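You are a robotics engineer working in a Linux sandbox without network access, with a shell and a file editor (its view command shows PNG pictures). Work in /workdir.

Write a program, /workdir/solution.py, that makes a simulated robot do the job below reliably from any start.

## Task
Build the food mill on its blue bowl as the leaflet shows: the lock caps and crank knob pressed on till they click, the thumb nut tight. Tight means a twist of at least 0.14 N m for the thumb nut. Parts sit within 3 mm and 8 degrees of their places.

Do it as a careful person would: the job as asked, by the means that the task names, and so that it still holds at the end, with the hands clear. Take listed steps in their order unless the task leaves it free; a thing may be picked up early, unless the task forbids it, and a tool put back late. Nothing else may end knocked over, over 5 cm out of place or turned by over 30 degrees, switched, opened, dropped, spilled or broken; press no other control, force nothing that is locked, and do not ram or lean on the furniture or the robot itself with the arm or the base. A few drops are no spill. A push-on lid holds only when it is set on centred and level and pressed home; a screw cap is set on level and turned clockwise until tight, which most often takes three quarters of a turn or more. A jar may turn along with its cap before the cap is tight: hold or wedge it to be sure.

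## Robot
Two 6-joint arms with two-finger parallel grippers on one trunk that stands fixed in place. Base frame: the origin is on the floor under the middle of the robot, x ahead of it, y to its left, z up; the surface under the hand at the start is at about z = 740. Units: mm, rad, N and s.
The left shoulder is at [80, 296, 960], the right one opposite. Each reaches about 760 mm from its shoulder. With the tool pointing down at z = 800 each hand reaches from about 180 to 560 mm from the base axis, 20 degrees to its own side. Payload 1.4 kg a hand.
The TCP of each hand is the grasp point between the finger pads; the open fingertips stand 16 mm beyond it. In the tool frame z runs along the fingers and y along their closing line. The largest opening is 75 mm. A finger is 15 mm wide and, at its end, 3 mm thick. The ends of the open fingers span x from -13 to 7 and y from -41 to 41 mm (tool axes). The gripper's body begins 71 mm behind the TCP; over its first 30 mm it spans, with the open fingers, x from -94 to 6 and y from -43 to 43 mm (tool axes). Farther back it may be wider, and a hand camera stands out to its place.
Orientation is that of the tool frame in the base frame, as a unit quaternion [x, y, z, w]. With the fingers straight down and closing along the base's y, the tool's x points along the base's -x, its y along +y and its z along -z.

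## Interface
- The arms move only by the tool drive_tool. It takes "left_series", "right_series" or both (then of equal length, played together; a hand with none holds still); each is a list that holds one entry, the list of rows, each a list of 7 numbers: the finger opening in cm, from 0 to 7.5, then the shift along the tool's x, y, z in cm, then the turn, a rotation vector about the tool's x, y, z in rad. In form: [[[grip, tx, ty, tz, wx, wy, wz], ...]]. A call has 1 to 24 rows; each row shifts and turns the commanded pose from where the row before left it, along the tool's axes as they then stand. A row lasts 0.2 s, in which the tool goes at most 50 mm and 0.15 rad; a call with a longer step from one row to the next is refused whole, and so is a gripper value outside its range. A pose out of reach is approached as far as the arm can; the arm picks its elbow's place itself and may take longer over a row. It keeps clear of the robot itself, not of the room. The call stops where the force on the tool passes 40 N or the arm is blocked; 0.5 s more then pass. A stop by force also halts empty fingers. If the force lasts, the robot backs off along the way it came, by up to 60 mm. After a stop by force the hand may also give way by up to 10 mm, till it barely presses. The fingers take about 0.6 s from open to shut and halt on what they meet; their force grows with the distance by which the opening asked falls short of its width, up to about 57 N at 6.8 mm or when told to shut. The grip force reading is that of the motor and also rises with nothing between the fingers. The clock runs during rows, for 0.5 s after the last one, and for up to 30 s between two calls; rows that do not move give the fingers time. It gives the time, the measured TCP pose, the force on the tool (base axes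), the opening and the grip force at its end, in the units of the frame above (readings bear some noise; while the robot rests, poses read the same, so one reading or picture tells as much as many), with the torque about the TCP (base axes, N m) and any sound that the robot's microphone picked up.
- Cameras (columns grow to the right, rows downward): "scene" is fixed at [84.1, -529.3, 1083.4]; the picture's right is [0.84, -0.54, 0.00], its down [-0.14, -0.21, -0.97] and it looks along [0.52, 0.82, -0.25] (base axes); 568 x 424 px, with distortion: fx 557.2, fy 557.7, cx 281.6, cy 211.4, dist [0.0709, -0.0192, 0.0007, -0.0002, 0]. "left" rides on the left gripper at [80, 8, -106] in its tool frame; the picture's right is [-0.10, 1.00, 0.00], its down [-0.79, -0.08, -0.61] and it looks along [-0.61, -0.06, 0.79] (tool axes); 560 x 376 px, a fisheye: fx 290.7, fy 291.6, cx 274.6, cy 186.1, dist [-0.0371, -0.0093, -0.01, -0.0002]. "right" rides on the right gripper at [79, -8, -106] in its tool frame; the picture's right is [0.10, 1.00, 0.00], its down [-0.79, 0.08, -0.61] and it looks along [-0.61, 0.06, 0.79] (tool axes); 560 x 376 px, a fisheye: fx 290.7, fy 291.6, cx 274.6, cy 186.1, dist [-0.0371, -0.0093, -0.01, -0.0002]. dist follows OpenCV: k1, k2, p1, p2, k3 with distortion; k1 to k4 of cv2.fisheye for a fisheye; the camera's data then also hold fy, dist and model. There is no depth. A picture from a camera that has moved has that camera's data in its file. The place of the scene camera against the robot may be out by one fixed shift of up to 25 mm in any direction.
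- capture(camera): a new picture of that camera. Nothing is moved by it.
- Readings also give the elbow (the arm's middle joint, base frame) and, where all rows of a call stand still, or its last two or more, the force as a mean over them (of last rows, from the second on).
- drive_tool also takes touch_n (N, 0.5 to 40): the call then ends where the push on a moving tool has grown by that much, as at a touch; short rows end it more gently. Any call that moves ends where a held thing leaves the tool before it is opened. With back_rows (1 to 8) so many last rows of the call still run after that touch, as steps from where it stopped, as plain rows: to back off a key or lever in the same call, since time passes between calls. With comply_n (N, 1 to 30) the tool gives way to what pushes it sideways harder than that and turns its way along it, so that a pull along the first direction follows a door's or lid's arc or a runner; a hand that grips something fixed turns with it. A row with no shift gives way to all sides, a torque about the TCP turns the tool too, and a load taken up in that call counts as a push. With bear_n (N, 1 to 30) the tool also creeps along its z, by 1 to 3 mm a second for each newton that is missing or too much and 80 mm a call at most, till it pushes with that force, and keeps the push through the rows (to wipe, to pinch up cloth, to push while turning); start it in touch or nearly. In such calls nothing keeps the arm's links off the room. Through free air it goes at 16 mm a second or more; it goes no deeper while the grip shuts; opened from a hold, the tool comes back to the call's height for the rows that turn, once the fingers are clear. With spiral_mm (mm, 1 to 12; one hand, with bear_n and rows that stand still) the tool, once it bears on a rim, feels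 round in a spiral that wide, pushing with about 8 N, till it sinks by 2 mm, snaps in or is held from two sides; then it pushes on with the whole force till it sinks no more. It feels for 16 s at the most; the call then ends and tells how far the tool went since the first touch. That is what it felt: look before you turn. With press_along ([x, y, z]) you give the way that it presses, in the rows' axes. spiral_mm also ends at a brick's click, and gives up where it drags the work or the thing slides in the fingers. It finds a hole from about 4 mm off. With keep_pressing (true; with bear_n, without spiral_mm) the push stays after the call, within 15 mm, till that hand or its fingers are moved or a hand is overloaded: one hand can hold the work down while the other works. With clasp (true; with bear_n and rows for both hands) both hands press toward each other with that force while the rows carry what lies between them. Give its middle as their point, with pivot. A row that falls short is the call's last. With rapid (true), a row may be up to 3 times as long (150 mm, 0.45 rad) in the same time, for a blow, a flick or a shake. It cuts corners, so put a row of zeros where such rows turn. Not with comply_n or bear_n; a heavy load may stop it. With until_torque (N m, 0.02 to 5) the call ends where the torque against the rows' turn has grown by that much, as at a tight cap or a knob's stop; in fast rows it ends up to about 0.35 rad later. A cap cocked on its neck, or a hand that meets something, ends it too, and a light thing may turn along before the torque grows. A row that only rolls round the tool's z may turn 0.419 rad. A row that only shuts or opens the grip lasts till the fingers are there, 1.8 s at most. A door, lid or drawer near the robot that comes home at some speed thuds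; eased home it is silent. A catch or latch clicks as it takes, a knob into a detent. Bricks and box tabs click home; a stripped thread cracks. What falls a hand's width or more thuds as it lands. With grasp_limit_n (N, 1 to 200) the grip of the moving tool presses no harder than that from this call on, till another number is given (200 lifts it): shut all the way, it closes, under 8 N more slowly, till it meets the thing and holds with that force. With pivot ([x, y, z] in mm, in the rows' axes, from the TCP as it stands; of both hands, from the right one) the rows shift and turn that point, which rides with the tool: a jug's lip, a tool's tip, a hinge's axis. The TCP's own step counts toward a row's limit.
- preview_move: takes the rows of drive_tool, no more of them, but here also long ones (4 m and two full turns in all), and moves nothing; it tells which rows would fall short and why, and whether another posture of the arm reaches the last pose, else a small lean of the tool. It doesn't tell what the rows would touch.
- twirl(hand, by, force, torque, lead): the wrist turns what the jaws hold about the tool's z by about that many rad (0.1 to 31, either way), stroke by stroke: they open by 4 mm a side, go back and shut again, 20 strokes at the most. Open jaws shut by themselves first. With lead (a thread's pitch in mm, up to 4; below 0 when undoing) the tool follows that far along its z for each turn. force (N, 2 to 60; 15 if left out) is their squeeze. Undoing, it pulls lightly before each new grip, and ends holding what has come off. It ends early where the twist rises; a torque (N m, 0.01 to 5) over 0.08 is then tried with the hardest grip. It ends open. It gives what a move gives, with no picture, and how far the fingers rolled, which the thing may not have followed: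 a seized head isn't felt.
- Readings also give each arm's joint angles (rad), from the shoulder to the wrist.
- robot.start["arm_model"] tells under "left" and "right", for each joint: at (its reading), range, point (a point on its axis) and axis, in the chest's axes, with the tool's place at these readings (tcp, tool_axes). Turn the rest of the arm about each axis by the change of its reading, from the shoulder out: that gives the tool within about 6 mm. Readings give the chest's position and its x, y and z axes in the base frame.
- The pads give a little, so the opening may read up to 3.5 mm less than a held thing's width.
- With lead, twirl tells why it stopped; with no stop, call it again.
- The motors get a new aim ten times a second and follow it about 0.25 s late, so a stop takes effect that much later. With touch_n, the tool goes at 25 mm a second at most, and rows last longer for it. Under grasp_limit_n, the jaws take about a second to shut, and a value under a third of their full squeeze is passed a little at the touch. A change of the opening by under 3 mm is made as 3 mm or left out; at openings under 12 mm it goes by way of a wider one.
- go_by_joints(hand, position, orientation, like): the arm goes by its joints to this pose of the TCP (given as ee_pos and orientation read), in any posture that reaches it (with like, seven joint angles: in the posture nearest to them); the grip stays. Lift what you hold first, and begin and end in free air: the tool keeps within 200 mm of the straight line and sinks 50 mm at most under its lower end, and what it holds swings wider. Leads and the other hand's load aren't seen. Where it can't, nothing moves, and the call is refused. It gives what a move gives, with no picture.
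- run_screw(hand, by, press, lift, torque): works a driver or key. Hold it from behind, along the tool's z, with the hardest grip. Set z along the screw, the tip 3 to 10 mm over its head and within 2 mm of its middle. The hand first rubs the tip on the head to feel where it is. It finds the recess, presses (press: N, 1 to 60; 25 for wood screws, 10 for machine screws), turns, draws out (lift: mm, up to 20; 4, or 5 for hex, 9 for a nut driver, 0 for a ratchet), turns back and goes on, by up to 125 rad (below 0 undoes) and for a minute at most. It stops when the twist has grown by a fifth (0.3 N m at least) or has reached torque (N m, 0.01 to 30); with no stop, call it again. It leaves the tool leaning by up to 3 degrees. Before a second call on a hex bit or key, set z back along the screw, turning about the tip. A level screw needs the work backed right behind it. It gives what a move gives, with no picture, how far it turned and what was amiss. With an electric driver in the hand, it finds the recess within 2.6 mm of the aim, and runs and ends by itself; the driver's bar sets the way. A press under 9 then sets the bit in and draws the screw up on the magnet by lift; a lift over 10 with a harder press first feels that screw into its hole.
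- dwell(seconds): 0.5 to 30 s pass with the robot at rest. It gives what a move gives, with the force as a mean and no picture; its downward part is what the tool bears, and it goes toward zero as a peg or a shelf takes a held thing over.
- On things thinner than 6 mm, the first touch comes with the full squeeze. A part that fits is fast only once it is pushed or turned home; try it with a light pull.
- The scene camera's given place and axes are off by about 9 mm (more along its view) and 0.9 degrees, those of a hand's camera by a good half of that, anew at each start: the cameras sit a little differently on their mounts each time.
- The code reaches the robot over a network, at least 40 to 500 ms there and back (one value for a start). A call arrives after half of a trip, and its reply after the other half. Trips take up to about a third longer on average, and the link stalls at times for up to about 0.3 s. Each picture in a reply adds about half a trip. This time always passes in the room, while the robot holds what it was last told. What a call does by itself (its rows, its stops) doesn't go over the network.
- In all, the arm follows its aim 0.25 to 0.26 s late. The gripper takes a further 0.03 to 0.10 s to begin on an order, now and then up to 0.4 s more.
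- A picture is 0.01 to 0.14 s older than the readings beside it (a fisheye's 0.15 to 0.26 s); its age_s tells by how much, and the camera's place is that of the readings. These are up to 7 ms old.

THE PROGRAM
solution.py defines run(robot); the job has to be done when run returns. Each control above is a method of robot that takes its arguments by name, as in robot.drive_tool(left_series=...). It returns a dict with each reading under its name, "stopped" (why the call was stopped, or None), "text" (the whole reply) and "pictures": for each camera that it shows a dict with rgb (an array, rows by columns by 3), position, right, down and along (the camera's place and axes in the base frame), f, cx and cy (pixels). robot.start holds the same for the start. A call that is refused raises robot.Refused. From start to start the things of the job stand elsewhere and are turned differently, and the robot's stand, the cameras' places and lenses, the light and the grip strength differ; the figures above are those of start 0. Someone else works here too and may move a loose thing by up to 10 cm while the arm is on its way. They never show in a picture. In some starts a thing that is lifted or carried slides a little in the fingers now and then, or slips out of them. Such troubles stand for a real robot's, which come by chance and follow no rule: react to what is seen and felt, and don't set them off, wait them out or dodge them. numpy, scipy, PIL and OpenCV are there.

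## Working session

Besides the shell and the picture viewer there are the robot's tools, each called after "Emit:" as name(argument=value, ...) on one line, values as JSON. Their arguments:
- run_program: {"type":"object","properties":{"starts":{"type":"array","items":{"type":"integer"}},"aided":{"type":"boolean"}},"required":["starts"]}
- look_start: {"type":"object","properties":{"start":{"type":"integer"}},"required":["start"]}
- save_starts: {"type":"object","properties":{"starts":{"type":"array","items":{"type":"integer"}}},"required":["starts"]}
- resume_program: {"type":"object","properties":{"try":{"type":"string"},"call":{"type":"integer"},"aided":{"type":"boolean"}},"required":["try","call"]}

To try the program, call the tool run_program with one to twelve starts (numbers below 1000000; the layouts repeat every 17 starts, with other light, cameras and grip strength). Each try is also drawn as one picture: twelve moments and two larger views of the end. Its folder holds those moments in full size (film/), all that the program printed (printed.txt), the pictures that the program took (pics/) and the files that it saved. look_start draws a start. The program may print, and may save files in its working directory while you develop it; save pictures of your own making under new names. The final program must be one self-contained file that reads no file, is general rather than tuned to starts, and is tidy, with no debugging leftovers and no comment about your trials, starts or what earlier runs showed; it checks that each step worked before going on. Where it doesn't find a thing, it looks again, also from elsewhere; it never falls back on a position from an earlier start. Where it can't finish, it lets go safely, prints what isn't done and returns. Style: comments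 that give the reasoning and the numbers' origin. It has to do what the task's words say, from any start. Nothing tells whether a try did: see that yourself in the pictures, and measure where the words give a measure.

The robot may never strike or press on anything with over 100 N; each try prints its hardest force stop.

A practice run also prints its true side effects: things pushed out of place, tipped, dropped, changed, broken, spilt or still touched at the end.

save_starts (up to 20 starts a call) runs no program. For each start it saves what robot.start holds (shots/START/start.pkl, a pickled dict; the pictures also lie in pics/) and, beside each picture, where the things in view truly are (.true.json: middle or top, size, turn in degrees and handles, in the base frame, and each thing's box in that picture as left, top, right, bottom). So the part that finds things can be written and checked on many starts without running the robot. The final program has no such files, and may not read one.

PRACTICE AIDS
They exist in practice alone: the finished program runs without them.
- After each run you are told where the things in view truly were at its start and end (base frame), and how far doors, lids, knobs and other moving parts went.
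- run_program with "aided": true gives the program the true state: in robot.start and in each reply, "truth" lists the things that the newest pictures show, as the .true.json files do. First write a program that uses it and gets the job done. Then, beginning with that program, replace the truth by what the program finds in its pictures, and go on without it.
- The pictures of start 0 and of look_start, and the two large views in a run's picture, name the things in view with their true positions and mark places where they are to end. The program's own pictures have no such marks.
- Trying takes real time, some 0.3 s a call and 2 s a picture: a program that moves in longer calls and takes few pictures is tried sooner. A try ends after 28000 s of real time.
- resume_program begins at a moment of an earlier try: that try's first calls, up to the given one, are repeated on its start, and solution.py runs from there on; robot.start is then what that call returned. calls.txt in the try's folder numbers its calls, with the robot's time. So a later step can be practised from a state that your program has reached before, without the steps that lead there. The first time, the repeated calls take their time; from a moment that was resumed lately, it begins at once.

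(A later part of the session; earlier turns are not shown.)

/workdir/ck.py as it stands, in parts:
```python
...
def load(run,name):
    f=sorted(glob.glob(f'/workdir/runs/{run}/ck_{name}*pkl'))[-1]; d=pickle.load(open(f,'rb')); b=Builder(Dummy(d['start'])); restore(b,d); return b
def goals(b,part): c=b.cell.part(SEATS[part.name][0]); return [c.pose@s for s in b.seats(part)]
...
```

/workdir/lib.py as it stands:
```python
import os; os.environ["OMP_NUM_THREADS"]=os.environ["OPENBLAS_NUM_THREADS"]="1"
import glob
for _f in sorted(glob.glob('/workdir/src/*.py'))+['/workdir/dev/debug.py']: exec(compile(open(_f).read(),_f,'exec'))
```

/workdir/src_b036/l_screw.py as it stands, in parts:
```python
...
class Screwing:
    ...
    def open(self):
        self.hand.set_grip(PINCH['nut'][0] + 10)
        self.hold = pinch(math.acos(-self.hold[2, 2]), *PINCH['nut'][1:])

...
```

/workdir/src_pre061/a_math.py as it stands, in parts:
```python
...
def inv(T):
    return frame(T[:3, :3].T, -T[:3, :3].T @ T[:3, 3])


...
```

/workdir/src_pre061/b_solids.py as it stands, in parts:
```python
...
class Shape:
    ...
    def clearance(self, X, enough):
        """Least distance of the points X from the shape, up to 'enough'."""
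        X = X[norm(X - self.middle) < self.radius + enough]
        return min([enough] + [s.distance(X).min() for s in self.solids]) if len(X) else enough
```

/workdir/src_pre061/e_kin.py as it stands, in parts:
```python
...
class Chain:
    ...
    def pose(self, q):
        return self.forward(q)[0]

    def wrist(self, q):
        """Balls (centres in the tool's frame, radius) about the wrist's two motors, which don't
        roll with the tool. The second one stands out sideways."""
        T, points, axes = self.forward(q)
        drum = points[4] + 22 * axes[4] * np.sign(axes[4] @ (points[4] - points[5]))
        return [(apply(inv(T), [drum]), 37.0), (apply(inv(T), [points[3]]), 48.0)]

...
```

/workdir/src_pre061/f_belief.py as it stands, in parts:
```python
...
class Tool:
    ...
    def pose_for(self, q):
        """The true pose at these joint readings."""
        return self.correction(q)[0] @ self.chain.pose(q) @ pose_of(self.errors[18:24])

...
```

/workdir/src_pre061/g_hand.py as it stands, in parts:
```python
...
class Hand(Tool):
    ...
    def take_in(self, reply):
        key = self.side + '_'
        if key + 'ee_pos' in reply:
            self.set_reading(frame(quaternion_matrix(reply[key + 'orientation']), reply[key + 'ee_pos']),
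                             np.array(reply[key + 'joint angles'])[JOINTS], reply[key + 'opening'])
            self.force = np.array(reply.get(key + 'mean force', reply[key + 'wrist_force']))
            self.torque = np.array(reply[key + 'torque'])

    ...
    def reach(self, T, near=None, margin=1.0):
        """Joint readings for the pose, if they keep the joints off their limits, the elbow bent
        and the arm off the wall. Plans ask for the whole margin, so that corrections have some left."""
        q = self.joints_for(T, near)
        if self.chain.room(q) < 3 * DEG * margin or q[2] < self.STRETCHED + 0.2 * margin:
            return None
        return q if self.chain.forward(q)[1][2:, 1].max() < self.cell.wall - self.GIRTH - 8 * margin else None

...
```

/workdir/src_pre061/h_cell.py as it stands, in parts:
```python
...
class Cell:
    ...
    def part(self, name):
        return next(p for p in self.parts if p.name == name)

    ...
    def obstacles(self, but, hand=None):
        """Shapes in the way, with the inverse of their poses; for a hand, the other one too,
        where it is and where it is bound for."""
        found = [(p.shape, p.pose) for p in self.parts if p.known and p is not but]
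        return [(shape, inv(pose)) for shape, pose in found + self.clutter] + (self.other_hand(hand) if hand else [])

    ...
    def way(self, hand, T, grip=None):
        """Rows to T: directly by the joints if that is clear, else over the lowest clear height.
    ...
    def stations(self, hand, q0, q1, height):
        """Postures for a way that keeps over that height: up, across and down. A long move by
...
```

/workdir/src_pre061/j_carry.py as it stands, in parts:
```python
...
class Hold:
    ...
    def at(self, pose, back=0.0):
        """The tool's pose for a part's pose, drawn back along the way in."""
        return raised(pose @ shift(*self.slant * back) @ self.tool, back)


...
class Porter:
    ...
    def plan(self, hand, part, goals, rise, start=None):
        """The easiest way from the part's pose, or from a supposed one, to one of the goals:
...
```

```bash
cd /workdir && cat src/g_hand.py src/e_kin.py
```

```text
# ----------------------------------------------------------------------------------------------
# Moving. Poses given to a hand are true poses; it works out the readings that belong to them.
# ----------------------------------------------------------------------------------------------

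class Setback(Exception):
    """A step didn't go as planned; the text says what was seen or felt."""


class Reading:
    def __init__(self, read, q, opening):
        self.read, self.q, self.opening = read, q, opening


def camera_pose(picture):
    u, _, vt = np.linalg.svd(np.array([picture['right'], picture['down'], picture['along']]).T)
    return frame(u @ vt, picture['position'])


def aimed(heading, pitch):
    """The tool pointing down, then leaned forward by pitch and turned to the heading. The
    fingers close across the heading, and the camera is behind them."""
    return rot_z(heading) @ rot_y(-pitch) @ np.diag([-1.0, 1.0, -1.0])


class Hand(Tool):
    ROW_MM, ROW_RAD = 36.0, 0.12    # safely under a row's limits of 50 mm and 0.15 rad
    # At rest in free air, friction keeps each joint within about this much of its aim.
    LAG = np.array([0.3, 0.7, 0.8, 1.0, 0.9, 1.0]) * DEG

    # N m per rad of each joint, measured by pushing on the table.
    STIFFNESS = np.array([220, 450, 300, 25, 20, 15])
    MOUNT = spreads((3.2, 3.2, 6.0), 0.4)       # the camera is off by "a good half" of 9 mm and 0.9 degrees
    SAG = 0.3                       # mm per N that the readings sink while the tool itself bears
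    GIRTH = 44.0                    # the links stand out this far from their axes
    STRETCHED = 0.65                # with the elbow straighter than this, the arm shakes
    # The robot drops a command that leads the tool by about 120 mm or 26 degrees.
    LEAD = np.array([100.0, 21 * DEG])

    def __init__(self, cell, side):
        start = cell.robot.start
        super().__init__(cell.belief, Chain(start['arm_model'][side], np.array(start['chest position'])))
        self.cell, self.side = cell, side
        self.load, self.hold, self.held_width = None, None, 0.0
        self.halted, self.bound_for = None, []
        self.take_in(start)
        self.aim, self.grip = self.state.q, self.state.opening
        self.given_mount = inv(self.state.read) @ camera_pose(start['pictures'][side])
        self.camera = Thing(cell.belief, 'camera', None, self.MOUNT, self, self.given_mount)

    def take_in(self, reply):
        key = self.side + '_'
        if key + 'ee_pos' in reply:
            self.set_reading(frame(quaternion_matrix(reply[key + 'orientation']), reply[key + 'ee_pos']),
                             np.array(reply[key + 'joint angles'])[JOINTS], reply[key + 'opening'])
            self.force = np.array(reply.get(key + 'mean force', reply[key + 'wrist_force']))
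            self.torque = np.array(reply[key + 'torque'])

    def set_reading(self, read, near, opening):
        q = self.chain.solve(read, near)
        self.state = Reading(read, near if q is None else q, opening)
        self.carry_slack(self.state.q)

    def heading_to(self, point):
        return math.atan2(point[1] - self.chain.foot[1], point[0] - self.chain.foot[0])

    def reach(self, T, near=None, margin=1.0):
        """Joint readings for the pose, if they keep the joints off their limits, the elbow bent
        and the arm off the wall. Plans ask for the whole margin, so that corrections have some left."""
        q = self.joints_for(T, near)
        if self.chain.room(q) < 3 * DEG * margin or q[2] < self.STRETCHED + 0.2 * margin:
            return None
        return q if self.chain.forward(q)[1][2:, 1].max() < self.cell.wall - self.GIRTH - 8 * margin else None

    def divide(self, q0, q1):
        """Postures from q0 (left out) to q1 that lie at most a row apart."""
        n = 1
        while True:
            path = [q0 + (q1 - q0) * (i / n) for i in range(n + 1)]
            poses = [self.chain.pose(q) for q in path]
            steps = np.array([twist_of(inv(a) @ b) for a, b in zip(poses, poses[1:])])
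            longest = max(norm(steps[:, :3]).max() / self.ROW_MM, norm(steps[:, 3:]).max() / self.ROW_RAD)
            if longest <= 1:
                return path[1:]
            n = max(n + 1, math.ceil(n * longest))

    def series(self, path):
        grip = float(np.clip(self.grip, 0, 75)) / 10
        poses = [self.chain.pose(q) for q in [self.aim, *path]]
        return {self.side + '_series': [[[grip] + (twist_of(inv(a) @ b) * (0.1, 0.1, 0.1, 1, 1, 1)).round(6).tolist()
                                         for a, b in zip(poses, poses[1:])]]}

    def allowed(self, path):
        """Whether the robot finds the path clear of its own stand and other arm."""
        some = path[::-math.ceil(len(path) / 24)][::-1]
        return 'every row' in self.cell.call('preview_move', **self.series(some))['text']

    def clear_of_robot(self, poses, mm):
        """Whether the robot allows the poses, and the last one even so many mm nearer to the arm's foot."""
        inward = mm * unit((self.chain.foot - poses[-1][:3, 3]) * (1, 1, 0))
        path = [self.joints_for(T) for T in (*poses, shift(*inward) @ poses[-1])]
        return self.allowed([q for q in path if q is not None])

    def drive(self, path, wait=0, **options):
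        """Moves the aim through the postures, then stands for 'wait' rows, in which the
        joints creep closer to it. A stop leaves the aim where the arm is."""
        path = list(path)
        path = [q for a, b in zip([self.aim] + path, path) for q in self.divide(a, b)]
        path += [path[-1] if path else self.aim] * wait
        for chunk in np.array_split(np.array(path), math.ceil(len(path) / 24)):
            reply = self.cell.call('drive_tool', **self.series(chunk), **options)
            self.aim = chunk[-1]
            self.halted = reply['stopped'] or ', '.join(s for s in ('out of reach', 'leant on') if s in reply['text'])
            if self.halted:
                self.aim = self.state.q
                break

    def follow(self, path, wait=2):
        """A move through free air, which nothing should stop."""
        self.drive(path, wait)
        if self.halted:
            raise Setback(f'the {self.side} arm was stopped: {self.halted}')
        if wait > 1 and not self.bears():
            self.aim = self.state.q + np.clip(self.aim - self.state.q, -self.LAG, self.LAG)

    def bears(self):
        """Whether the tool rests on something. At rest in free air, the upward force reads under 2 N."""
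        return self.force[2] > 4.5

    def straight(self, T, step=FREE):
        """Postures along the straight line to T, the last one at T."""
        q = self.state.q
        T0 = self.pose_for(q)
        turn, way = turn_of(T0[:3, :3].T @ T[:3, :3]), T[:3, 3] - T0[:3, 3]
        n = max(1, math.ceil(max(norm(way) / step, norm(turn) / (0.8 * self.ROW_RAD))))
        path = []
        for i in range(1, n + 1):
            q = self.reach(frame(T0[:3, :3] @ rot(turn * i / n), T0[:3, 3] + way * i / n), q, 0.1)
            if q is None:
                raise Setback(f'a pose is out of the {self.side} arm\'s reach')
            path.append(q)
        return path

    def arc(self, pose_at, a0, a1, step=6 * DEG):
        """Postures for the poses that a function gives from one angle (left out) to another."""
        q, path = self.state.q, []
        for a in np.linspace(a0, a1, 1 + max(1, math.ceil(abs(a1 - a0) / step)))[1:]:
            q = self.reach(pose_at(a), q, 0.1)
            if q is None:
                raise Setback(f'a turn is out of the {self.side} arm\'s reach')
            path.append(q)
        return path

    def keeping_lag(self, path):
        """The aims for a short path: joints that go on keep their lead, so nothing jumps."""
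        return [q + self.aim - self.state.q for q in path]

    def line(self, T, step=20.0, wait=2):
        self.follow(self.keeping_lag(self.straight(T, step)), wait)

    def miss(self, T, point=(0, 0, 0)):
        """How far a point of the tool's frame is from where the pose T would have it."""
        return apply(T, point) - apply(self.pose, point)

    def settle(self, T, point=(0, 0, 0), within=0.7, tries=6):
        """Corrects for friction until the point is there. A joint that breaks loose overshoots,
        so only part of the error is asked for each time."""
        for _ in range(tries):
            if self.bears():
                # Corrections would only build up and fling the tool when it slips, so it comes off first.
                T = raised(T, max(0, self.SAG * self.force[2] - self.miss(T, point)[2]))
                self.follow(self.straight(T))
                continue
            miss = self.miss(T, point)
            askew = norm(turn_of(T[:3, :3] @ self.pose[:3, :3].T))
            if norm(miss[:2]) < within and abs(miss[2]) < 1.5 * within and askew < 1.0 * DEG:
                return True
            # The wrist's joints stick the most, so they are left alone while they are near enough.
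            step = self.straight(T if askew > 1.0 * DEG else shift(*miss) @ self.pose)[-1] - self.state.q
            if abs(step[0]) > 0.03 * DEG:
                step[0] += np.sign(step[0]) * max(0, self.PLAY[0] + np.sign(step[0]) * self.errors[24])
            self.follow([self.aim + 0.7 * step])
        return False

    def pushing(self, q, force, point=(0, 0, 10)):
        """The aim with which the soft joints, held at q, exert a force at a point of the tool."""
        T, points, axes = self.chain.forward(q)
        lead = (np.cross((apply(T, point) - points) / 1000, force) * axes).sum(1) / self.STIFFNESS
        sizes = norm(twist_of(inv(T) @ self.chain.pose(q + lead)).reshape(2, 3))
        return q + lead / max(1.0, *sizes / self.LEAD)

    def set_grip(self, opening, **options):
        """Works the fingers, and lets them come to rest."""
        self.grip = opening
        self.drive([], 1, **options)
        self.drive([], 1)

    def emptied(self):
        return self.state.opening < 0.5 * self.held_width

    def photograph(self):
        """A picture is older than its readings, so it counts only if the arm has stood still."""
        for _ in range(3):
            before = self.state.read
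            picture = self.cell.call('capture', camera=self.side)['pictures'][self.side]
            # The camera's place is given with more digits than the tool's.
            self.set_reading(camera_pose(picture) @ inv(self.given_mount), self.state.q, self.state.opening)
            if norm(self.state.read[:3, 3] - before[:3, 3]) < 0.4:
                break
        return View(picture, self, {hand: hand.state for hand in self.cell.hands})


# ----------------------------------------------------------------------------------------------
# The arm's kinematics, and a model of how its true pose differs from its readings.
# ----------------------------------------------------------------------------------------------

JOINTS = [0, 1, 3, 4, 5, 6]         # the third of the seven readings belongs to no joint


class Chain:
    """One arm. Its errors are 6 joint offsets, 4 bendings under weight, 3 link lengths and the
    shift (3) and tilt (2) of its foot. Their spreads are set to cover the 2 to 6 degrees and
    few millimetres that the robot's description gives."""

    SPREAD = np.array([0.9 * DEG] + [2.2 * DEG] * 5 + [0.15 * DEG, 0.2 * DEG, 0.5 * DEG, 1.0 * DEG]
                      + [1.5] * 3 + [20.0] * 3 + [0.5 * DEG, 0.8 * DEG])
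    MASS = [1.3, 1.0, 0.4, 0.4, 0.7]        # rough kg of the links; only their ratio matters

    def __init__(self, model, chest):
        self.zero = np.array(model['at'])[JOINTS]
        self.limits = np.array(model['range'])[JOINTS]
        self.points = np.array(model['point'])[JOINTS] + chest
        self.axes = unit(np.array(model['axis'])[JOINTS])
        u, _, vt = np.linalg.svd(np.array(model['tool_axes']).T)
        self.tool = frame(u @ vt, np.array(model['tcp']) + chest)
        self.foot = self.points[0]

    def forward(self, q):
        """The tool's pose, and a point on each joint's axis with the axis."""
        R, t = EYE3, np.zeros(3)
        points, axes = np.empty((6, 3)), np.empty((6, 3))
        for i in range(6):
            points[i], axes[i] = R @ self.points[i] + t, R @ self.axes[i]
            R = R @ rot(self.axes[i] * (q[i] - self.zero[i]))
            t = points[i] - R @ self.points[i]
        return frame(R, t) @ self.tool, points, axes

    def pose(self, q):
        return self.forward(q)[0]

    def wrist(self, q):
        """Balls (centres in the tool's frame, radius) about the wrist's two motors, which don't
        roll with the tool. The second one stands out sideways."""
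        T, points, axes = self.forward(q)
        drum = points[4] + 22 * axes[4] * np.sign(axes[4] @ (points[4] - points[5]))
        return [(apply(inv(T), [drum]), 37.0), (apply(inv(T), [points[3]]), 48.0)]

    def solve(self, T, q):
        """Joint angles near q that give the pose T, or None if it is out of reach."""
        q = np.array(q, float)
        lever = 200.0               # weighs a turn against a shift
        for _ in range(30):
            now, points, axes = self.forward(q)
            miss = np.concatenate([T[:3, 3] - now[:3, 3], lever * turn_of(T[:3, :3] @ now[:3, :3].T)])
            if miss @ miss < 1e-4:
                return q
            J = np.vstack([cross(axes.T, (now[:3, 3] - points).T), lever * axes.T])
            step = np.linalg.solve(J.T @ J + 4 * np.eye(6), J.T @ miss)
            q += step * min(1.0, 0.5 / np.abs(step).max())
        return None

    def guess(self, T):
        """A posture with the elbow up that points at T, for 'solve' to start from."""
        heading = math.atan2(T[1, 3] - self.foot[1], T[0, 3] - self.foot[0])
        local = rot_z(-heading) @ T[:3, :3]
        pitch = math.atan2(local[0, 2], -local[2, 2])
        roll = yaw_of(rot_y(pitch) @ local @ np.diag([-1.0, 1.0, -1.0]))
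        return np.array([-heading, 0.8, 1.2, float(np.clip(1.1 - pitch, -1.2, 1.4)), math.pi / 2, roll])

    def room(self, q):
        """Least distance of the joints from their limits."""
        return -1.0 if q is None else np.minimum(q - self.limits[:, 0], self.limits[:, 1] - q).min()

    def correction(self, q, errors):
        """The motion that takes the tool as read to the tool as it is, and how that varies
        with the errors (as twists in the base frame)."""
        read, points, axes = self.forward(q)
        weights = [(points[1] + points[2]) / 2, (points[2] + points[3]) / 2, points[4], points[5],
                   apply(read, (-40, 0, -100))]
        load = np.array([sum(axes[i] @ cross(weights[k] - points[i], -9.81e-3 * self.MASS[k] * UP)
                             for k in range(i - 1, 5)) for i in range(1, 5)])
        bent = q + errors[:6]
        bent[1:5] += errors[6:10] * load
        true, points, axes = self.forward(bent)
        links = unit(points[2:5] - points[1:4])
        true[:3, 3] += errors[10:13] @ links
        foot = shift(*(self.foot + errors[13:16])) @ frame(rot((*errors[16:], 0))) @ shift(*-self.foot)
        J = np.zeros((6, 18))
        J[:3, :6], J[3:, :6] = cross(points.T, axes.T), axes.T
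        J[:, 6:10] = J[:, 1:5] * load
        J[:3, 10:13] = links.T
        J[:, 13:] = adjoint(shift(*self.foot))[:, :5]
        return foot @ true @ inv(read), J

    def prior(self):
        """Covariance of the errors. The fingertips are off by millimetres though the angles are
        off by degrees, so the errors cancel, to about 4 mm, in the middle of the arm's range."""
        T = frame(aimed(0, 0), (500, self.foot[1], 900))
        J = self.correction(self.solve(T, self.guess(T)), np.zeros(18))[1]
        G = (adjoint(shift(*-T[:3, 3])) @ J)[:3]
        return np.linalg.inv(np.diag(self.SPREAD ** -2) + G.T @ G / 4.0 ** 2)
```

```bash
cd /workdir && cat dev/debug2.py | cut -c1-220 && grep -n "CHECKPOINT 11" -A22 runs/060_start163/trace.txt | cut -c1-220 | tail -70
```

```text
import functools, inspect
class Stop(Exception): pass
def nm(x):
    if isinstance(x,Thing): return x.name
    if isinstance(x,Hand): return x.side[0]
    if isinstance(x,(float,np.floating)): return '%.2f'%x
    if isinstance(x,(int,str,bool,np.bool_)) or x is None: return str(x)
    if isinstance(x,(list,tuple)) and len(x)<10: return '['+','.join(nm(y) for y in x)+']'
    return '.'
def say(*a): print('[%d]'%len(REC.log),*a,file=LOG); LOG.flush()
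def hook(cls,name,after=None,before=None):
    f=getattr(cls,name)
    @functools.wraps(f)
    def g(self,*a,**k):
        if before: before(self,*a,**k)
        r=f(self,*a,**k)
        if after: after(self,r,*a,**k)
        return r
    setattr(cls,name,g)
def truth_of(name,near=None):
    ts=[t for t in REC.newest if TRUE.get(t['name'])==name]
    return None if not ts else ts[0] if near is None else min(ts,key=lambda t:norm(t['centre']-near))
def tr(p):
    t=truth_of(p.name,p.middle)
    return '%s est %s y%.0f t%.1f z%.1f'%(p.name,p.middle.round(1),yaw_of(p.pose)/DEG,tilt_of(p.pose)/DEG,p.pose[2,3])+(' true %s y%.0f t%d z%.0f'%(np.int32(t['centre']),t['yaw'],t['tilt'],t['foot_top_z'][0]) if t else '
def dump(b):
    c=b.cell; N=c.belief.nodes; ix=lambda n:None if n is None else N.index(n)
    d=dict(P=c.belief.P,start=REC.start0,n=REC.base+REC.count,nodes=[],clutter=[vars(x) for x,_ in c.clutter],cell={k:v for k,v in vars(c).items() if isinstance(v,(int,float,np.floating))},
           tints={h.side:t for h,t in b.finder.table_tints.items()},done=[ix(p) for p in b.done],shaken=b.shaken)
    for n in N:
        e={k:v for k,v in vars(n).items() if k not in('belief','chain','cell','cache','camera','shape','hold')}
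        for k in('load','parent'):
            if k in e: e[k]=ix(e[k])
        if 'state' in e: e['state']=(n.state.read,n.state.q,n.state.opening)
        d['nodes'].append(e)
    return d
def mark(b,name):
    d=dump(b); pickle.dump(d,open('ck_%s.pkl'%name,'wb')); say('CHECKPOINT',name,'call',d['n'],'cpu %.0f'%time.process_time(),'peak %d MB'%(__import__('resource').getrusage(0).ru_maxrss/1e3),'clock',[r.get('clock') for n
def restore(b,d):
    c=b.cell; N=c.belief.nodes; c.belief.P=d['P']; vars(c).update(d['cell']); c.clutter=[]
    for v in d['clutter']:
        x=Clutter.__new__(Clutter); vars(x).update(v); c.clutter.append((x,np.eye(4)))
    b.finder.table_tints={getattr(c,s):t for s,t in d['tints'].items()}; b.done=[N[i] for i in d['done']]; b.done+=[p for p in c.parts[:1] if p not in b.done]; b.shaken=d.get('shaken',False)
    for n,e in zip(N,d['nodes']):
        for k,v in e.items():
            if k in('load','parent'): v=None if v is None else N[v]
            if k=='state': v=Reading(*v)
            setattr(n,k,v)
    for p in b.done[1:]:
        if p.seat is None: p.seat=p.local.copy()
    c.clicked=False
def instrument():
    os.makedirs('ov',exist_ok=True)
    def looked(s,v,hand,things=()):
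        cv2.imwrite('ov/%04d_%s.jpg'%(len(REC.log),hand.side),overlay(v,v.fits),[1,90])
        say('  look',hand.side[0],' '.join('%s:%.2f%s'%(p.name[:3],f.match,'' if f.good else '!') for p,f in v.fits.items()))
    hook(Cell,'look',looked)
    def called(s,r,control,**k):
        if control=='preview_move': return
        e=[l for l in (extra(r) or []) if l and not l.startswith(('picture','left:','right:','left camera','right camera'))] if control!='capture' else []
        if e: say('  !!',str(e)[:400])
    hook(Cell,'call',called)
    hook(Finder,'survey',lambda s,r:say('survey front %.0f wall %.0f missing'%(s.cell.front,s.cell.wall),[p.name for p in s.cell.parts if not p.known]))
    hook(Finder,'search',None,lambda s,p,*a,**k:say('SEARCH',p.name))
    hook(Finder,'find',lambda s,r,p,*a,**k:s.cell.clutter and say(' find',r,tr(p)))
    hook(Porter,'pick',lambda s,r,h,p,hold,*a:say(' picked',h.side,'open',h.state.opening,'slid',(twist_of(hold.tool@p.local)/spreads(1,1)).round(1)),
         lambda s,h,p,hold,*a:say(' pick',h.side,'pitch %.0f'%(np.arccos(min(1,-hold.at(p.pose)[2,2]))/DEG),tr(p)))
    hook(Porter,'hover',lambda s,r,h,pose,w:say('  hover miss',(h.load.pose[:3,3]-pose[:3,3]).round(1),'F',h.force))
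    hook(Cell,'admit_surprise',lambda s,r,h,t,mm:say('  SURPRISE',h.side[0],t.name))
    hook(Builder,'look_twice',lambda s,r,p:(lambda c:say('  seen at',(p.pose[:3,3]-c.pose[:3,3]).round(1) if p.name not in('cap','knob') else (inv(c.pose)@p.pose)[:3,3].round(1),'tilt %.1f'%(tilt_of(p.pose)/DEG),'play %.
    hook(Porter,'lower',lambda s,r,h,pose:say(' lower',h.load.name,'-> %.1f'%r,'at',(h.load.pose[:3,3]-pose[:3,3]).round(1),'F',h.force))
    hook(Builder,'press',lambda s,r,*a:say(' pressed',s.cell.clicked,[x[2].get('left_mean force') for x in REC.log[-4:]]))
    hook(Builder,'check_seat',lambda s,r,p:say(' left',tr(p),'|',tr(s.cell.part('hopper'))))
    hook(Porter,'feel',lambda s,r,h,pose:say(' feel',h.load.name,'-> %.1f'%r,'at',(h.load.pose[:3,3]-pose[:3,3]).round(1),'F',h.force))
    def crankinfo(s,r):
        y=lambda n:(truth_of(n) or {}).get('yaw',np.nan); c=s.cell
        say(' crank askew %.1f (true %.0f)'%(r/DEG,wrap(y('crank')-y('rotor'),60)),'crank %.0f/%.0f rotor %.0f/%.0f'%(yaw_of(c.part('crank').pose)/DEG,y('crank'),yaw_of(c.part('rotor').pose)/DEG,y('rotor')),'sd %.1f'%(ma
    hook(Builder,'find_crank',crankinfo)
    hook(Builder,'find_mill',lambda s,r:say(' mill',tr(s.cell.part('hopper' if len(s.done)>1 else 'bowl'))))
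    hook(Builder,'press_top',None,lambda s,p:say(' PRESS TOP'))
    hook(Cell,'take',None,lambda s,h,share,path,*a:share<0.8 and say(' tight way',h.side,'%.2f'%share))
    hook(Screwing,'tighten',None,lambda s,lo,hi,f:(say(' friction %.3f pitch %.0f'%(f,math.acos(-s.hold[2,2])/DEG)),mark(s.builder,'tighten')))
    hook(Screwing,'widest',lambda s,r,side:say('  widest %.0f'%(r/DEG)))
    Setback.__init__=lambda s,t:(Exception.__init__(s,t),say('SETBACK',t) if not 'turn is out' in t else 0)[0]
    hook(Builder,'withdraw',None,lambda s,h,blind:say('WITHDRAW',h.side,nm(h.load),blind))
    hook(Builder,'mount',None,lambda s,p:(say('==',p.name),mark(s,'%d_%d'%(s.cell.parts.index(p),len(REC.log)))))
    hook(Screwing,'run',None,lambda s:mark(s.builder,'screw'))
    hook(Screwing,'stroke',lambda s,r,to,push,*a:say('  stroke',push,np.array(r),'F',REC.log[-4][2]['left_wrist_force']))
    def nutinfo(s,r):
        y=lambda n:(truth_of(n) or {}).get('yaw',np.nan)
        say('  nut over rotor %.1f'%s.nut.local[2,3],'true z',(truth_of('nut') or {}).get('foot_top_z'),'nut-rot %.0f rot %.0f crank %.0f (%.0f) bowl %.0f'%(wrap(y('nut')-y('rotor'),360),y('rotor'),y('crank'),wrap(y('cra
    hook(Screwing,'measure',nutinfo)
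def start(robot,ck=None):
    global REC,LOG
    REC=Recorder(robot); REC.start0=robot.start; REC.base=0; LOG=open('trace.txt','w')
    if ck:
        d=pickle.load(open(ck,'rb')); REC.start=REC.start0=d['start']; REC.base=d['n']
    instrument(); b=Builder(REC)
    if ck: restore(b,d)
    return b
def finish():
    if os.path.exists('pictures.tmp'):
        with open('pictures.tmp','rb') as h:
            for n,k,r in REC.log:
                if n=='capture': r['pictures']=pickle.load(h)
        os.remove('pictures.tmp')
    REC.save()
358-[1081]   nut over rotor 88.9 true z [879.0, 901.0] nut-rot -95 rot -131 crank 39 (-10) bowl -104 hopper est [464.8  71.3 830.2] y-14 t0.2 z784.1 true [464  72 830] y167 t0 z784
359-[1091]   stroke 6 [0.11] F [-3.6, 0.7, 4.7]
360-[1093]   look l bow:0.00! hop:0.79 bri:0.82 nut:0.86
361-[1093]   nut over rotor 89.0 true z [879.0, 901.0] nut-rot -95 rot 129 crank -61 (-10) bowl -104 hopper est [464.4  71.1 830.2] y-14 t0.2 z784.1 true [464  72 830] y167 t0 z784
362-[1101]   stroke 6 [0.13] F [-2.3, 1.0, 3.8]
363-[1103]   look l bow:0.00! hop:0.78 bri:0.85 nut:0.81
364-[1103]   nut over rotor 89.0 true z [879.0, 901.0] nut-rot -95 rot 28 crank -163 (-11) bowl -104 hopper est [464.8  70.9 830.2] y-14 t0.2 z784.1 true [464  72 830] y167 t0 z784
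365-[1107]   look l bow:0.87! hop:0.76 bri:0.71
366-[1110]   look l bow:0.65! hop:0.84 bri:0.76
367-[1112]   look l bow:0.74! hop:0.84 bri:0.77
368-[1112]  crank askew -11.2 (true -11) crank -163/-163 rotor -151/28 sd 0.4 nut-rot -95
369-[1114]   look l bow:0.84 hop:0.94 bri:0.00! kno:0.66
--
388:[1153] CHECKPOINT 11_1153 call 1466 cpu 105 peak 238 MB clock [1548.8]
389-[1157]   look l bow:0.85! hop:0.89 bri:0.88
390-[1160]   look l bow:0.89 hop:0.89 bri:0.92
391-[1160]  mill hopper est [464.5  71.2 830.2] y-14 t0.2 z784.1 true [464  72 830] y167 t0 z784
392-[1163]   look l bow:0.94! hop:0.82 bri:0.83
393-[1166]   look l bow:0.68! hop:0.86 bri:0.82
394-[1169]   look l bow:0.57! hop:0.81 bri:0.77
395-[1169]  crank askew -12.2 (true -11) crank -163/-163 rotor -151/28 sd 0.4 nut-rot -95
396-[1169] SEARCH knob
397-[1177]  find True knob est [320.8  79.9 750.9] y68 t90.0 z750.9 true [321  82 751] y-120 t88 z739
398-[1180]   look l bow:0.82 hop:0.87 bri:0.83!
399-[1183]   look l bow:0.74 hop:0.91 bri:0.85
400-[1186]   look l bow:0.67 hop:0.95 bri:0.92 kno:0.91
401-[1186]  pick left pitch 30 knob est [320.5  80.3 751. ] y56 t89.9 z750.9 true [321  82 751] y-120 t88 z739
402-[1186]  tight way left 0.12
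403-[1186] SETBACK no clear way for the left arm
404-[1186] WITHDRAW left None False
405-[1190] WITHDRAW right None False
406-[1194] == knob
407:[1194] CHECKPOINT 11_1194 call 1544 cpu 114 peak 239 MB clock [1621.9]
408-[1197]   look l bow:0.81! hop:0.83 bri:0.85
409-[1199]   look l bow:0.88 hop:0.89 bri:0.91
410-[1199]  mill hopper est [464.2  71.2 830.2] y-14 t0.2 z784.1 true [464  72 830] y167 t0 z784
411-[1202]   look l bow:1.00! hop:0.82 bri:0.80
412-[1205]   look l bow:0.74! hop:0.83 bri:0.79
413-[1208]   look l bow:0.79! hop:0.84 bri:0.78
414-[1208]  crank askew -12.1 (true -11) crank -162/-163 rotor -150/28 sd 0.4 nut-rot -95
415-[1208] SEARCH knob
416-[1217]  find True knob est [320.4  80.  750.9] y60 t90.0 z750.9 true [321  82 751] y-120 t88 z739
417-[1221]   look l bow:0.80 hop:0.87 bri:0.85!
418-[1224]   look l bow:0.75 hop:0.93 bri:0.90
419-[1226]   look l bow:0.77 hop:0.91 bri:0.94 kno:0.88
420-[1226]  pick left pitch 30 knob est [320.7  80.6 750.9] y60 t89.9 z750.9 true [321  82 751] y-120 t88 z739
421-[1226]  tight way left 0.12
422-[1226] SETBACK no clear way for the left arm
423-[1226] WITHDRAW left None False
424-[1230] WITHDRAW right None False
425-[1234] == knob
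426:[1234] CHECKPOINT 11_1234 call 1621 cpu 123 peak 240 MB clock [1694.8]
427-[1238]   look l bow:0.85! hop:0.85 bri:0.85
428-[1241]   look l bow:0.77 hop:0.89 bri:0.88
429-[1241]  mill hopper est [464.5  71.3 830.2] y-14 t0.2 z784.1 true [464  72 830] y167 t0 z784
430-[1244]   look l bow:0.80! hop:0.79 bri:0.76
431-[1247]   look l bow:0.81! hop:0.89 bri:0.81
432-[1250]   look l bow:0.78! hop:0.78 bri:0.82
433-[1250]  crank askew -11.9 (true -11) crank -163/-163 rotor -151/28 sd 0.4 nut-rot -95
434-[1250] SEARCH knob
435-[1259]  find True knob est [320.9  80.3 750.9] y68 t90.0 z750.9 true [321  82 751] y-120 t88 z739
436-[1263]   look l bow:0.81 hop:0.84 bri:0.83!
437-[1267]   look l bow:0.81 hop:0.95 bri:0.87
438-[1271]   look l bow:0.78 hop:0.96 bri:0.89 kno:0.89
439-[1272]  pick left pitch 12 knob est [320.2  80.2 751. ] y57 t89.9 z750.9 true [321  82 751] y-120 t88 z739
440-[1272]  tight way left 0.28
441-[1272] SETBACK no clear way for the left arm
442-[1272] WITHDRAW left None False
443-[1276] WITHDRAW right None False
444-[1282] CHECKPOINT end call 1715 cpu 142 peak 241 MB clock [1787.0]
```

```bash
cd /workdir && cat > t109.py <<'E'
from ck import *
run='060_start163'
b=load(run,'11_1234'); c=b.cell
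L=pickle.load(open(f'runs/{run}/log.pkl','rb'))['log']
for i in range(1210,1226):
    if L[i][0]!='capture':
        for h in c.hands: h.take_in(L[i][2])
k=c.part('knob'); h=c.left
print('hand',h.pose[:3,3],h.state.q,'knob',k.middle,k.known, 'right',c.right.pose[:3,3])
cost,hold,goal=b.porter.plan(h,k,goals(b,k),40)
T=hold.at(k.pose,45); print(cost,T.round(2),h.reach(T))
obst=c.obstacles(None,h)
q1=h.reach(T)
def room(q): return c.clearance(h.pose_for(q),h.chain.wrist(q),75,obst,None,60.)
print('ends',room(h.state.q),room(q1))
for height in (0,790,850,910,970,1000):
    st=c.stations(h,h.state.q,q1,height); path=[a+(bb-a)*t for a,bb in zip(st,st[1:]) for t in np.linspace(0.1,1,10)]
    print(height,[tuple(np.int32(h.pose_for(q)[:3,3])) for q in st],np.int32([room(q) for q in path]))
print(c.way(h,T,46)[0])
E
timeout 250 python t109.py 2>&1 | sed 's/np.int32//g' | cut -c1-330; grep -n "tight way" runs/0{58,59,60}_start*/trace.txt | cut -c1-100 | head -40
```

```text
hand [300.6  123.61 838.91] [ 0.58  0.1   2.31  0.4   1.27 -0.77] knob [320.72  80.56 750.93] True right [ 309.92 -409.49  932.16]
7.791177907204643 [[ -0.44  -0.86  -0.25 323.29]
 [ -0.75   0.51  -0.43  84.94]
 [  0.5   -0.    -0.87 804.64]
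 [  0.     0.     0.     1.  ]] [0.34 0.59 2.01 0.62 1.07 1.37]
ends 25.643469084486945 2.6186728986692174
0 [((300), (123), (838)), ((287), (120), (827)), ((284), (107), (822)), ((296), (93), (816)), ((323), (84), (804))] [23 22 21 19 17 16 16 14 17 16 15 13 14 16 15 12 13 10 10  7  5  1 -1 -4 -6 -2 -1 -4 -4 -2  0 -1 -4 -1 -1  0  3  1  2  2]
790 [((300), (123), (838)), ((287), (120), (827)), ((284), (107), (822)), ((296), (93), (816)), ((323), (84), (804))] [23 22 21 19 17 16 16 14 17 16 15 13 14 16 15 12 13 10 10  7  5  1 -1 -4 -6 -2 -1 -4 -4 -2  0 -1 -4 -1 -1  0  3  1  2  2]
850 [((300), (123), (838)), ((300), (123), (850)), ((285), (120), (845)), ((282), (108), (848)), ((295), (93), (852)), ((323), (84), (850)), ((323), (84), (804))] [26 27 27 27 29 29 29 30 27 28 30 27 27 25 23 24 24 26 26 23 25 28 25 27 24 25 27 27 26 25 23 22 20 18 14 11  9  7  7  4  1 -2 -4 -2 -1 -2 -2 -3 -4 -4 -3 -4 -1 -2 -1  
910 [((300), (123), (838)), ((300), (123), (910)), ((285), (120), (905)), ((282), (108), (908)), ((295), (93), (912)), ((323), (84), (910)), ((323), (84), (804))] [28 31 30 34 35 37 39 40 43 45 46 45 46 46 48 48 48 54 52 57 55 59 57 60 60 60 60 60 60 60 60 60 60 60 60 60 60 60 56 52 48 46 44 42 39 37 33 30 27 23 13  2  0 -2 -6 -
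970 [((300), (123), (838)), ((300), (123), (970)), ((285), (120), (965)), ((281), (108), (967)), ((295), (93), (971)), ((323), (84), (970)), ((323), (84), (804))] [27 31 32 34 36 43 46 60 60 60 60 60 60 60 60 60 60 60 60 60 60 60 60 60 60 60 60 60 60 60 60 60 60 60 60 60 60 60 60 60 60 60 60 60 60 60 60 60 60 60 60 45 29 12 -1 -
1000 [((300), (123), (838)), ((300), (123), (1000)), ((285), (120), (995)), ((281), (108), (997)), ((295), (93), (1001)), ((323), (84), (1000)), ((323), (84), (804))] [28 30 31 33 36 50 60 60 60 60 60 60 60 60 60 60 60 60 60 60 60 60 60 60 60 60 60 60 60 60 60 60 60 60 60 60 60 60 60 60 60 60 60 60 60 60 60 60 60 60 60 60 48 28 
0.11822720915334883
runs/058_start131/trace.txt:163:[420]  tight way left 0.77
runs/058_start131/trace.txt:225:[557]  tight way left 0.80
runs/058_start133/trace.txt:258:[621]  tight way right 0.75
runs/058_start133/trace.txt:284:[668]  tight way right 0.79
runs/058_start138/trace.txt:189:[420]  tight way left 0.62
runs/058_start138/trace.txt:279:[611]  tight way left 0.80
runs/059_start143/trace.txt:49:[123]  tight way right 0.80
runs/059_start145/trace.txt:13:[51]  tight way right 0.66
runs/059_start145/trace.txt:34:[99]  tight way right 0.78
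runs/059_start145/trace.txt:44:[130]  tight way left 0.62
runs/059_start145/trace.txt:127:[350]  tight way right 0.74
runs/059_start145/trace.txt:159:[431]  tight way right 0.73
runs/059_start145/trace.txt:169:[460]  tight way left 0.54
runs/059_start145/trace.txt:233:[621]  tight way right 0.73
runs/059_start145/trace.txt:279:[735]  tight way left -inf
runs/059_start145/trace.txt:291:[763]  tight way left -inf
runs/059_start145/trace.txt:303:[789]  tight way left -inf
runs/059_start146/trace.txt:46:[124]  tight way right 0.73
runs/059_start148/trace.txt:357:[812]  tight way left 0.78
runs/059_start150/trace.txt:13:[40]  tight way right 0.76
runs/059_start150/trace.txt:280:[674]  tight way right 0.75
runs/059_start151/trace.txt:25:[66]  tight way left 0.73
runs/060_start155/trace.txt:190:[435]  tight way left 0.59
runs/060_start155/trace.txt:262:[595]  tight way left 0.77
runs/060_start156/trace.txt:279:[707]  tight way left 0.47
runs/060_start159/trace.txt:101:[244]  tight way left 0.73
runs/060_start161/trace.txt:13:[41]  tight way right 0.79
runs/060_start161/trace.txt:34:[78]  tight way right 0.55
runs/060_start161/trace.txt:44:[102]  tight way left 0.78
runs/060_start162/trace.txt:38:[86]  tight way right 0.67
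runs/060_start162/trace.txt:48:[112]  tight way left 0.69
runs/060_start162/trace.txt:50:[116]  tight way right 0.73
runs/060_start162/trace.txt:96:[213]  tight way left 0.76
runs/060_start162/trace.txt:126:[277]  tight way right 0.79
runs/060_start162/trace.txt:169:[383]  tight way left 0.64
runs/060_start163/trace.txt:45:[125]  tight way right 0.79
runs/060_start163/trace.txt:379:[1138]  tight way left 0.66
runs/060_start163/trace.txt:383:[1145]  tight way left 0.09
runs/060_start163/trace.txt:402:[1186]  tight way left 0.12
runs/060_start163/trace.txt:421:[1226]  tight way left 0.12
```

```bash
cd /workdir && cat >> t109.py <<'E'
for op in (75,46,42):
    print(op,[round(c.clearance(hold.at(k.pose,z),h.chain.wrist(h.reach(hold.at(k.pose,z))),op,obst,None,60.)) for z in range(0,140,10)])
for p in c.parts:
    if p.known:
        d=[round(c.clearance(hold.at(k.pose,z),h.chain.wrist(h.reach(hold.at(k.pose,z))),75,[(p.shape,inv(p.pose))],None,60.,False)) for z in range(0,140,10)]
        if min(d)<15: print(p.name,d)
E
timeout 250 python t109.py 2>&1 | tail -7 | cut -c1-330; grep -n "def gripper_cloud" -B32 -A14 src/c_parts.py
```

```text
75 [3, 3, 2, 6, 3, 0, 0, -2, -4, -4, -3, 0, 3, 5]
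46 [3, 7, 7, 6, 2, 0, 0, 2, 3, 4, 9, 10, 12, 17]
42 [3, 7, 7, 6, 3, 0, 0, 2, 4, 6, 9, 11, 12, 19]
bowl [3, 3, 5, 11, 11, 15, 23, 31, 40, 49, 57, 60, 60, 60]
hopper [6, 6, 2, 6, 3, 0, 4, -2, -2, 0, 1, 7, 8, 12]
bridge [9, 9, 9, 9, 7, 3, 0, 3, -4, -2, -1, 0, 7, 12]
cap [30, 28, 25, 24, 17, 10, 6, 6, 4, -4, -3, 3, 3, 5]
92-
93-def finger_shape(side):
94-    corners = [[(x, side * y, z) for x in (FINGER_FRONT, back) for y in (0, thick)]
95-               for z, back, thick in FINGER_SECTIONS]
96-    # Grown by 1 mm, so that no edge is looked for right beside the finger's own.
97-    return Shape(*(Hull(a + b, grow=1.0) for a, b in zip(corners, corners[1:])))
98-
99-
100-def finger_cloud(side):
101-    """Points along a finger's four long edges, 3 mm apart near its tip."""
102-    z = -np.concatenate([np.arange(-16, 10, 3), np.arange(10, 57, 5.75)])
103-    depth, back, thick = np.array(FINGER_SECTIONS).T
104-    back, thick = np.interp(-z, -depth, back), np.interp(-z, -depth, thick)
105-    return np.vstack([np.column_stack([back + (FINGER_FRONT - back) * k, side * y, z])
106-                      for k in (0, 0.5, 1) for y in (0 * z, thick)])
107-
108-
109-FINGERS = {side: finger_shape(side) for side in (1, -1)}
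110-FINGER_CLOUDS = {side: finger_cloud(side) for side in (1, -1)}
111-PALM = Shape(Hull(list(itertools.product((-94, 7), (-50, 50), (-56, -100))), grow=1.0))
112-PALM_CLOUD = np.array([(x, y, -58) for x in np.linspace(-94, 7, 9) for y in np.linspace(-45, 45, 9)])
113-# Balls (centres, radius) about the camera with its rod, and about the motor and the wrist.
114-HAND_BALLS = [(np.array([(80, -10, -106), (80, 10, -106), (90, 0, -120), (45, 0, -115)]), 24.0),
115-              (np.array([(-43, 0, -105), (-43, 0, -140), (-43, 0, -175)]), 45.0)]
116-BODY = Shape(Hull(list(itertools.product((6, 114), (-34, 34), (-82, -144)))),
117-             Hull(list(itertools.product((-90, 4), (-46, 46), (-100, -220)))))
118-
119-
120-def gripper_shapes(T, opening):
121-    return [(FINGERS[s], T @ shift(y=s * opening / 2)) for s in (1, -1)] + [(PALM, T)]
122-
123-
124:def gripper_cloud(opening):
125-    return np.vstack([FINGER_CLOUDS[s] + (0, s * opening / 2, 0) for s in (1, -1)] + [PALM_CLOUD])
126-
127-
128-class FingerOutline:
129-    """The open fingers' outline as their own camera sees it: the outer edge, the tip, and the
130-    inner face's back edge."""
131-
132-    middle, radius = np.array([0.0, 0.0, -10.0]), 45.0
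133-
134-    def __init__(self, opening):
135-        self.half = opening / 2
136-
137-    def edges(self, eye, gap):
138-        outer = [(FINGER_FRONT, 2.95, 14), (FINGER_FRONT, 7.1, -10.3), (FINGER_FRONT, 22.2, -47)]
```

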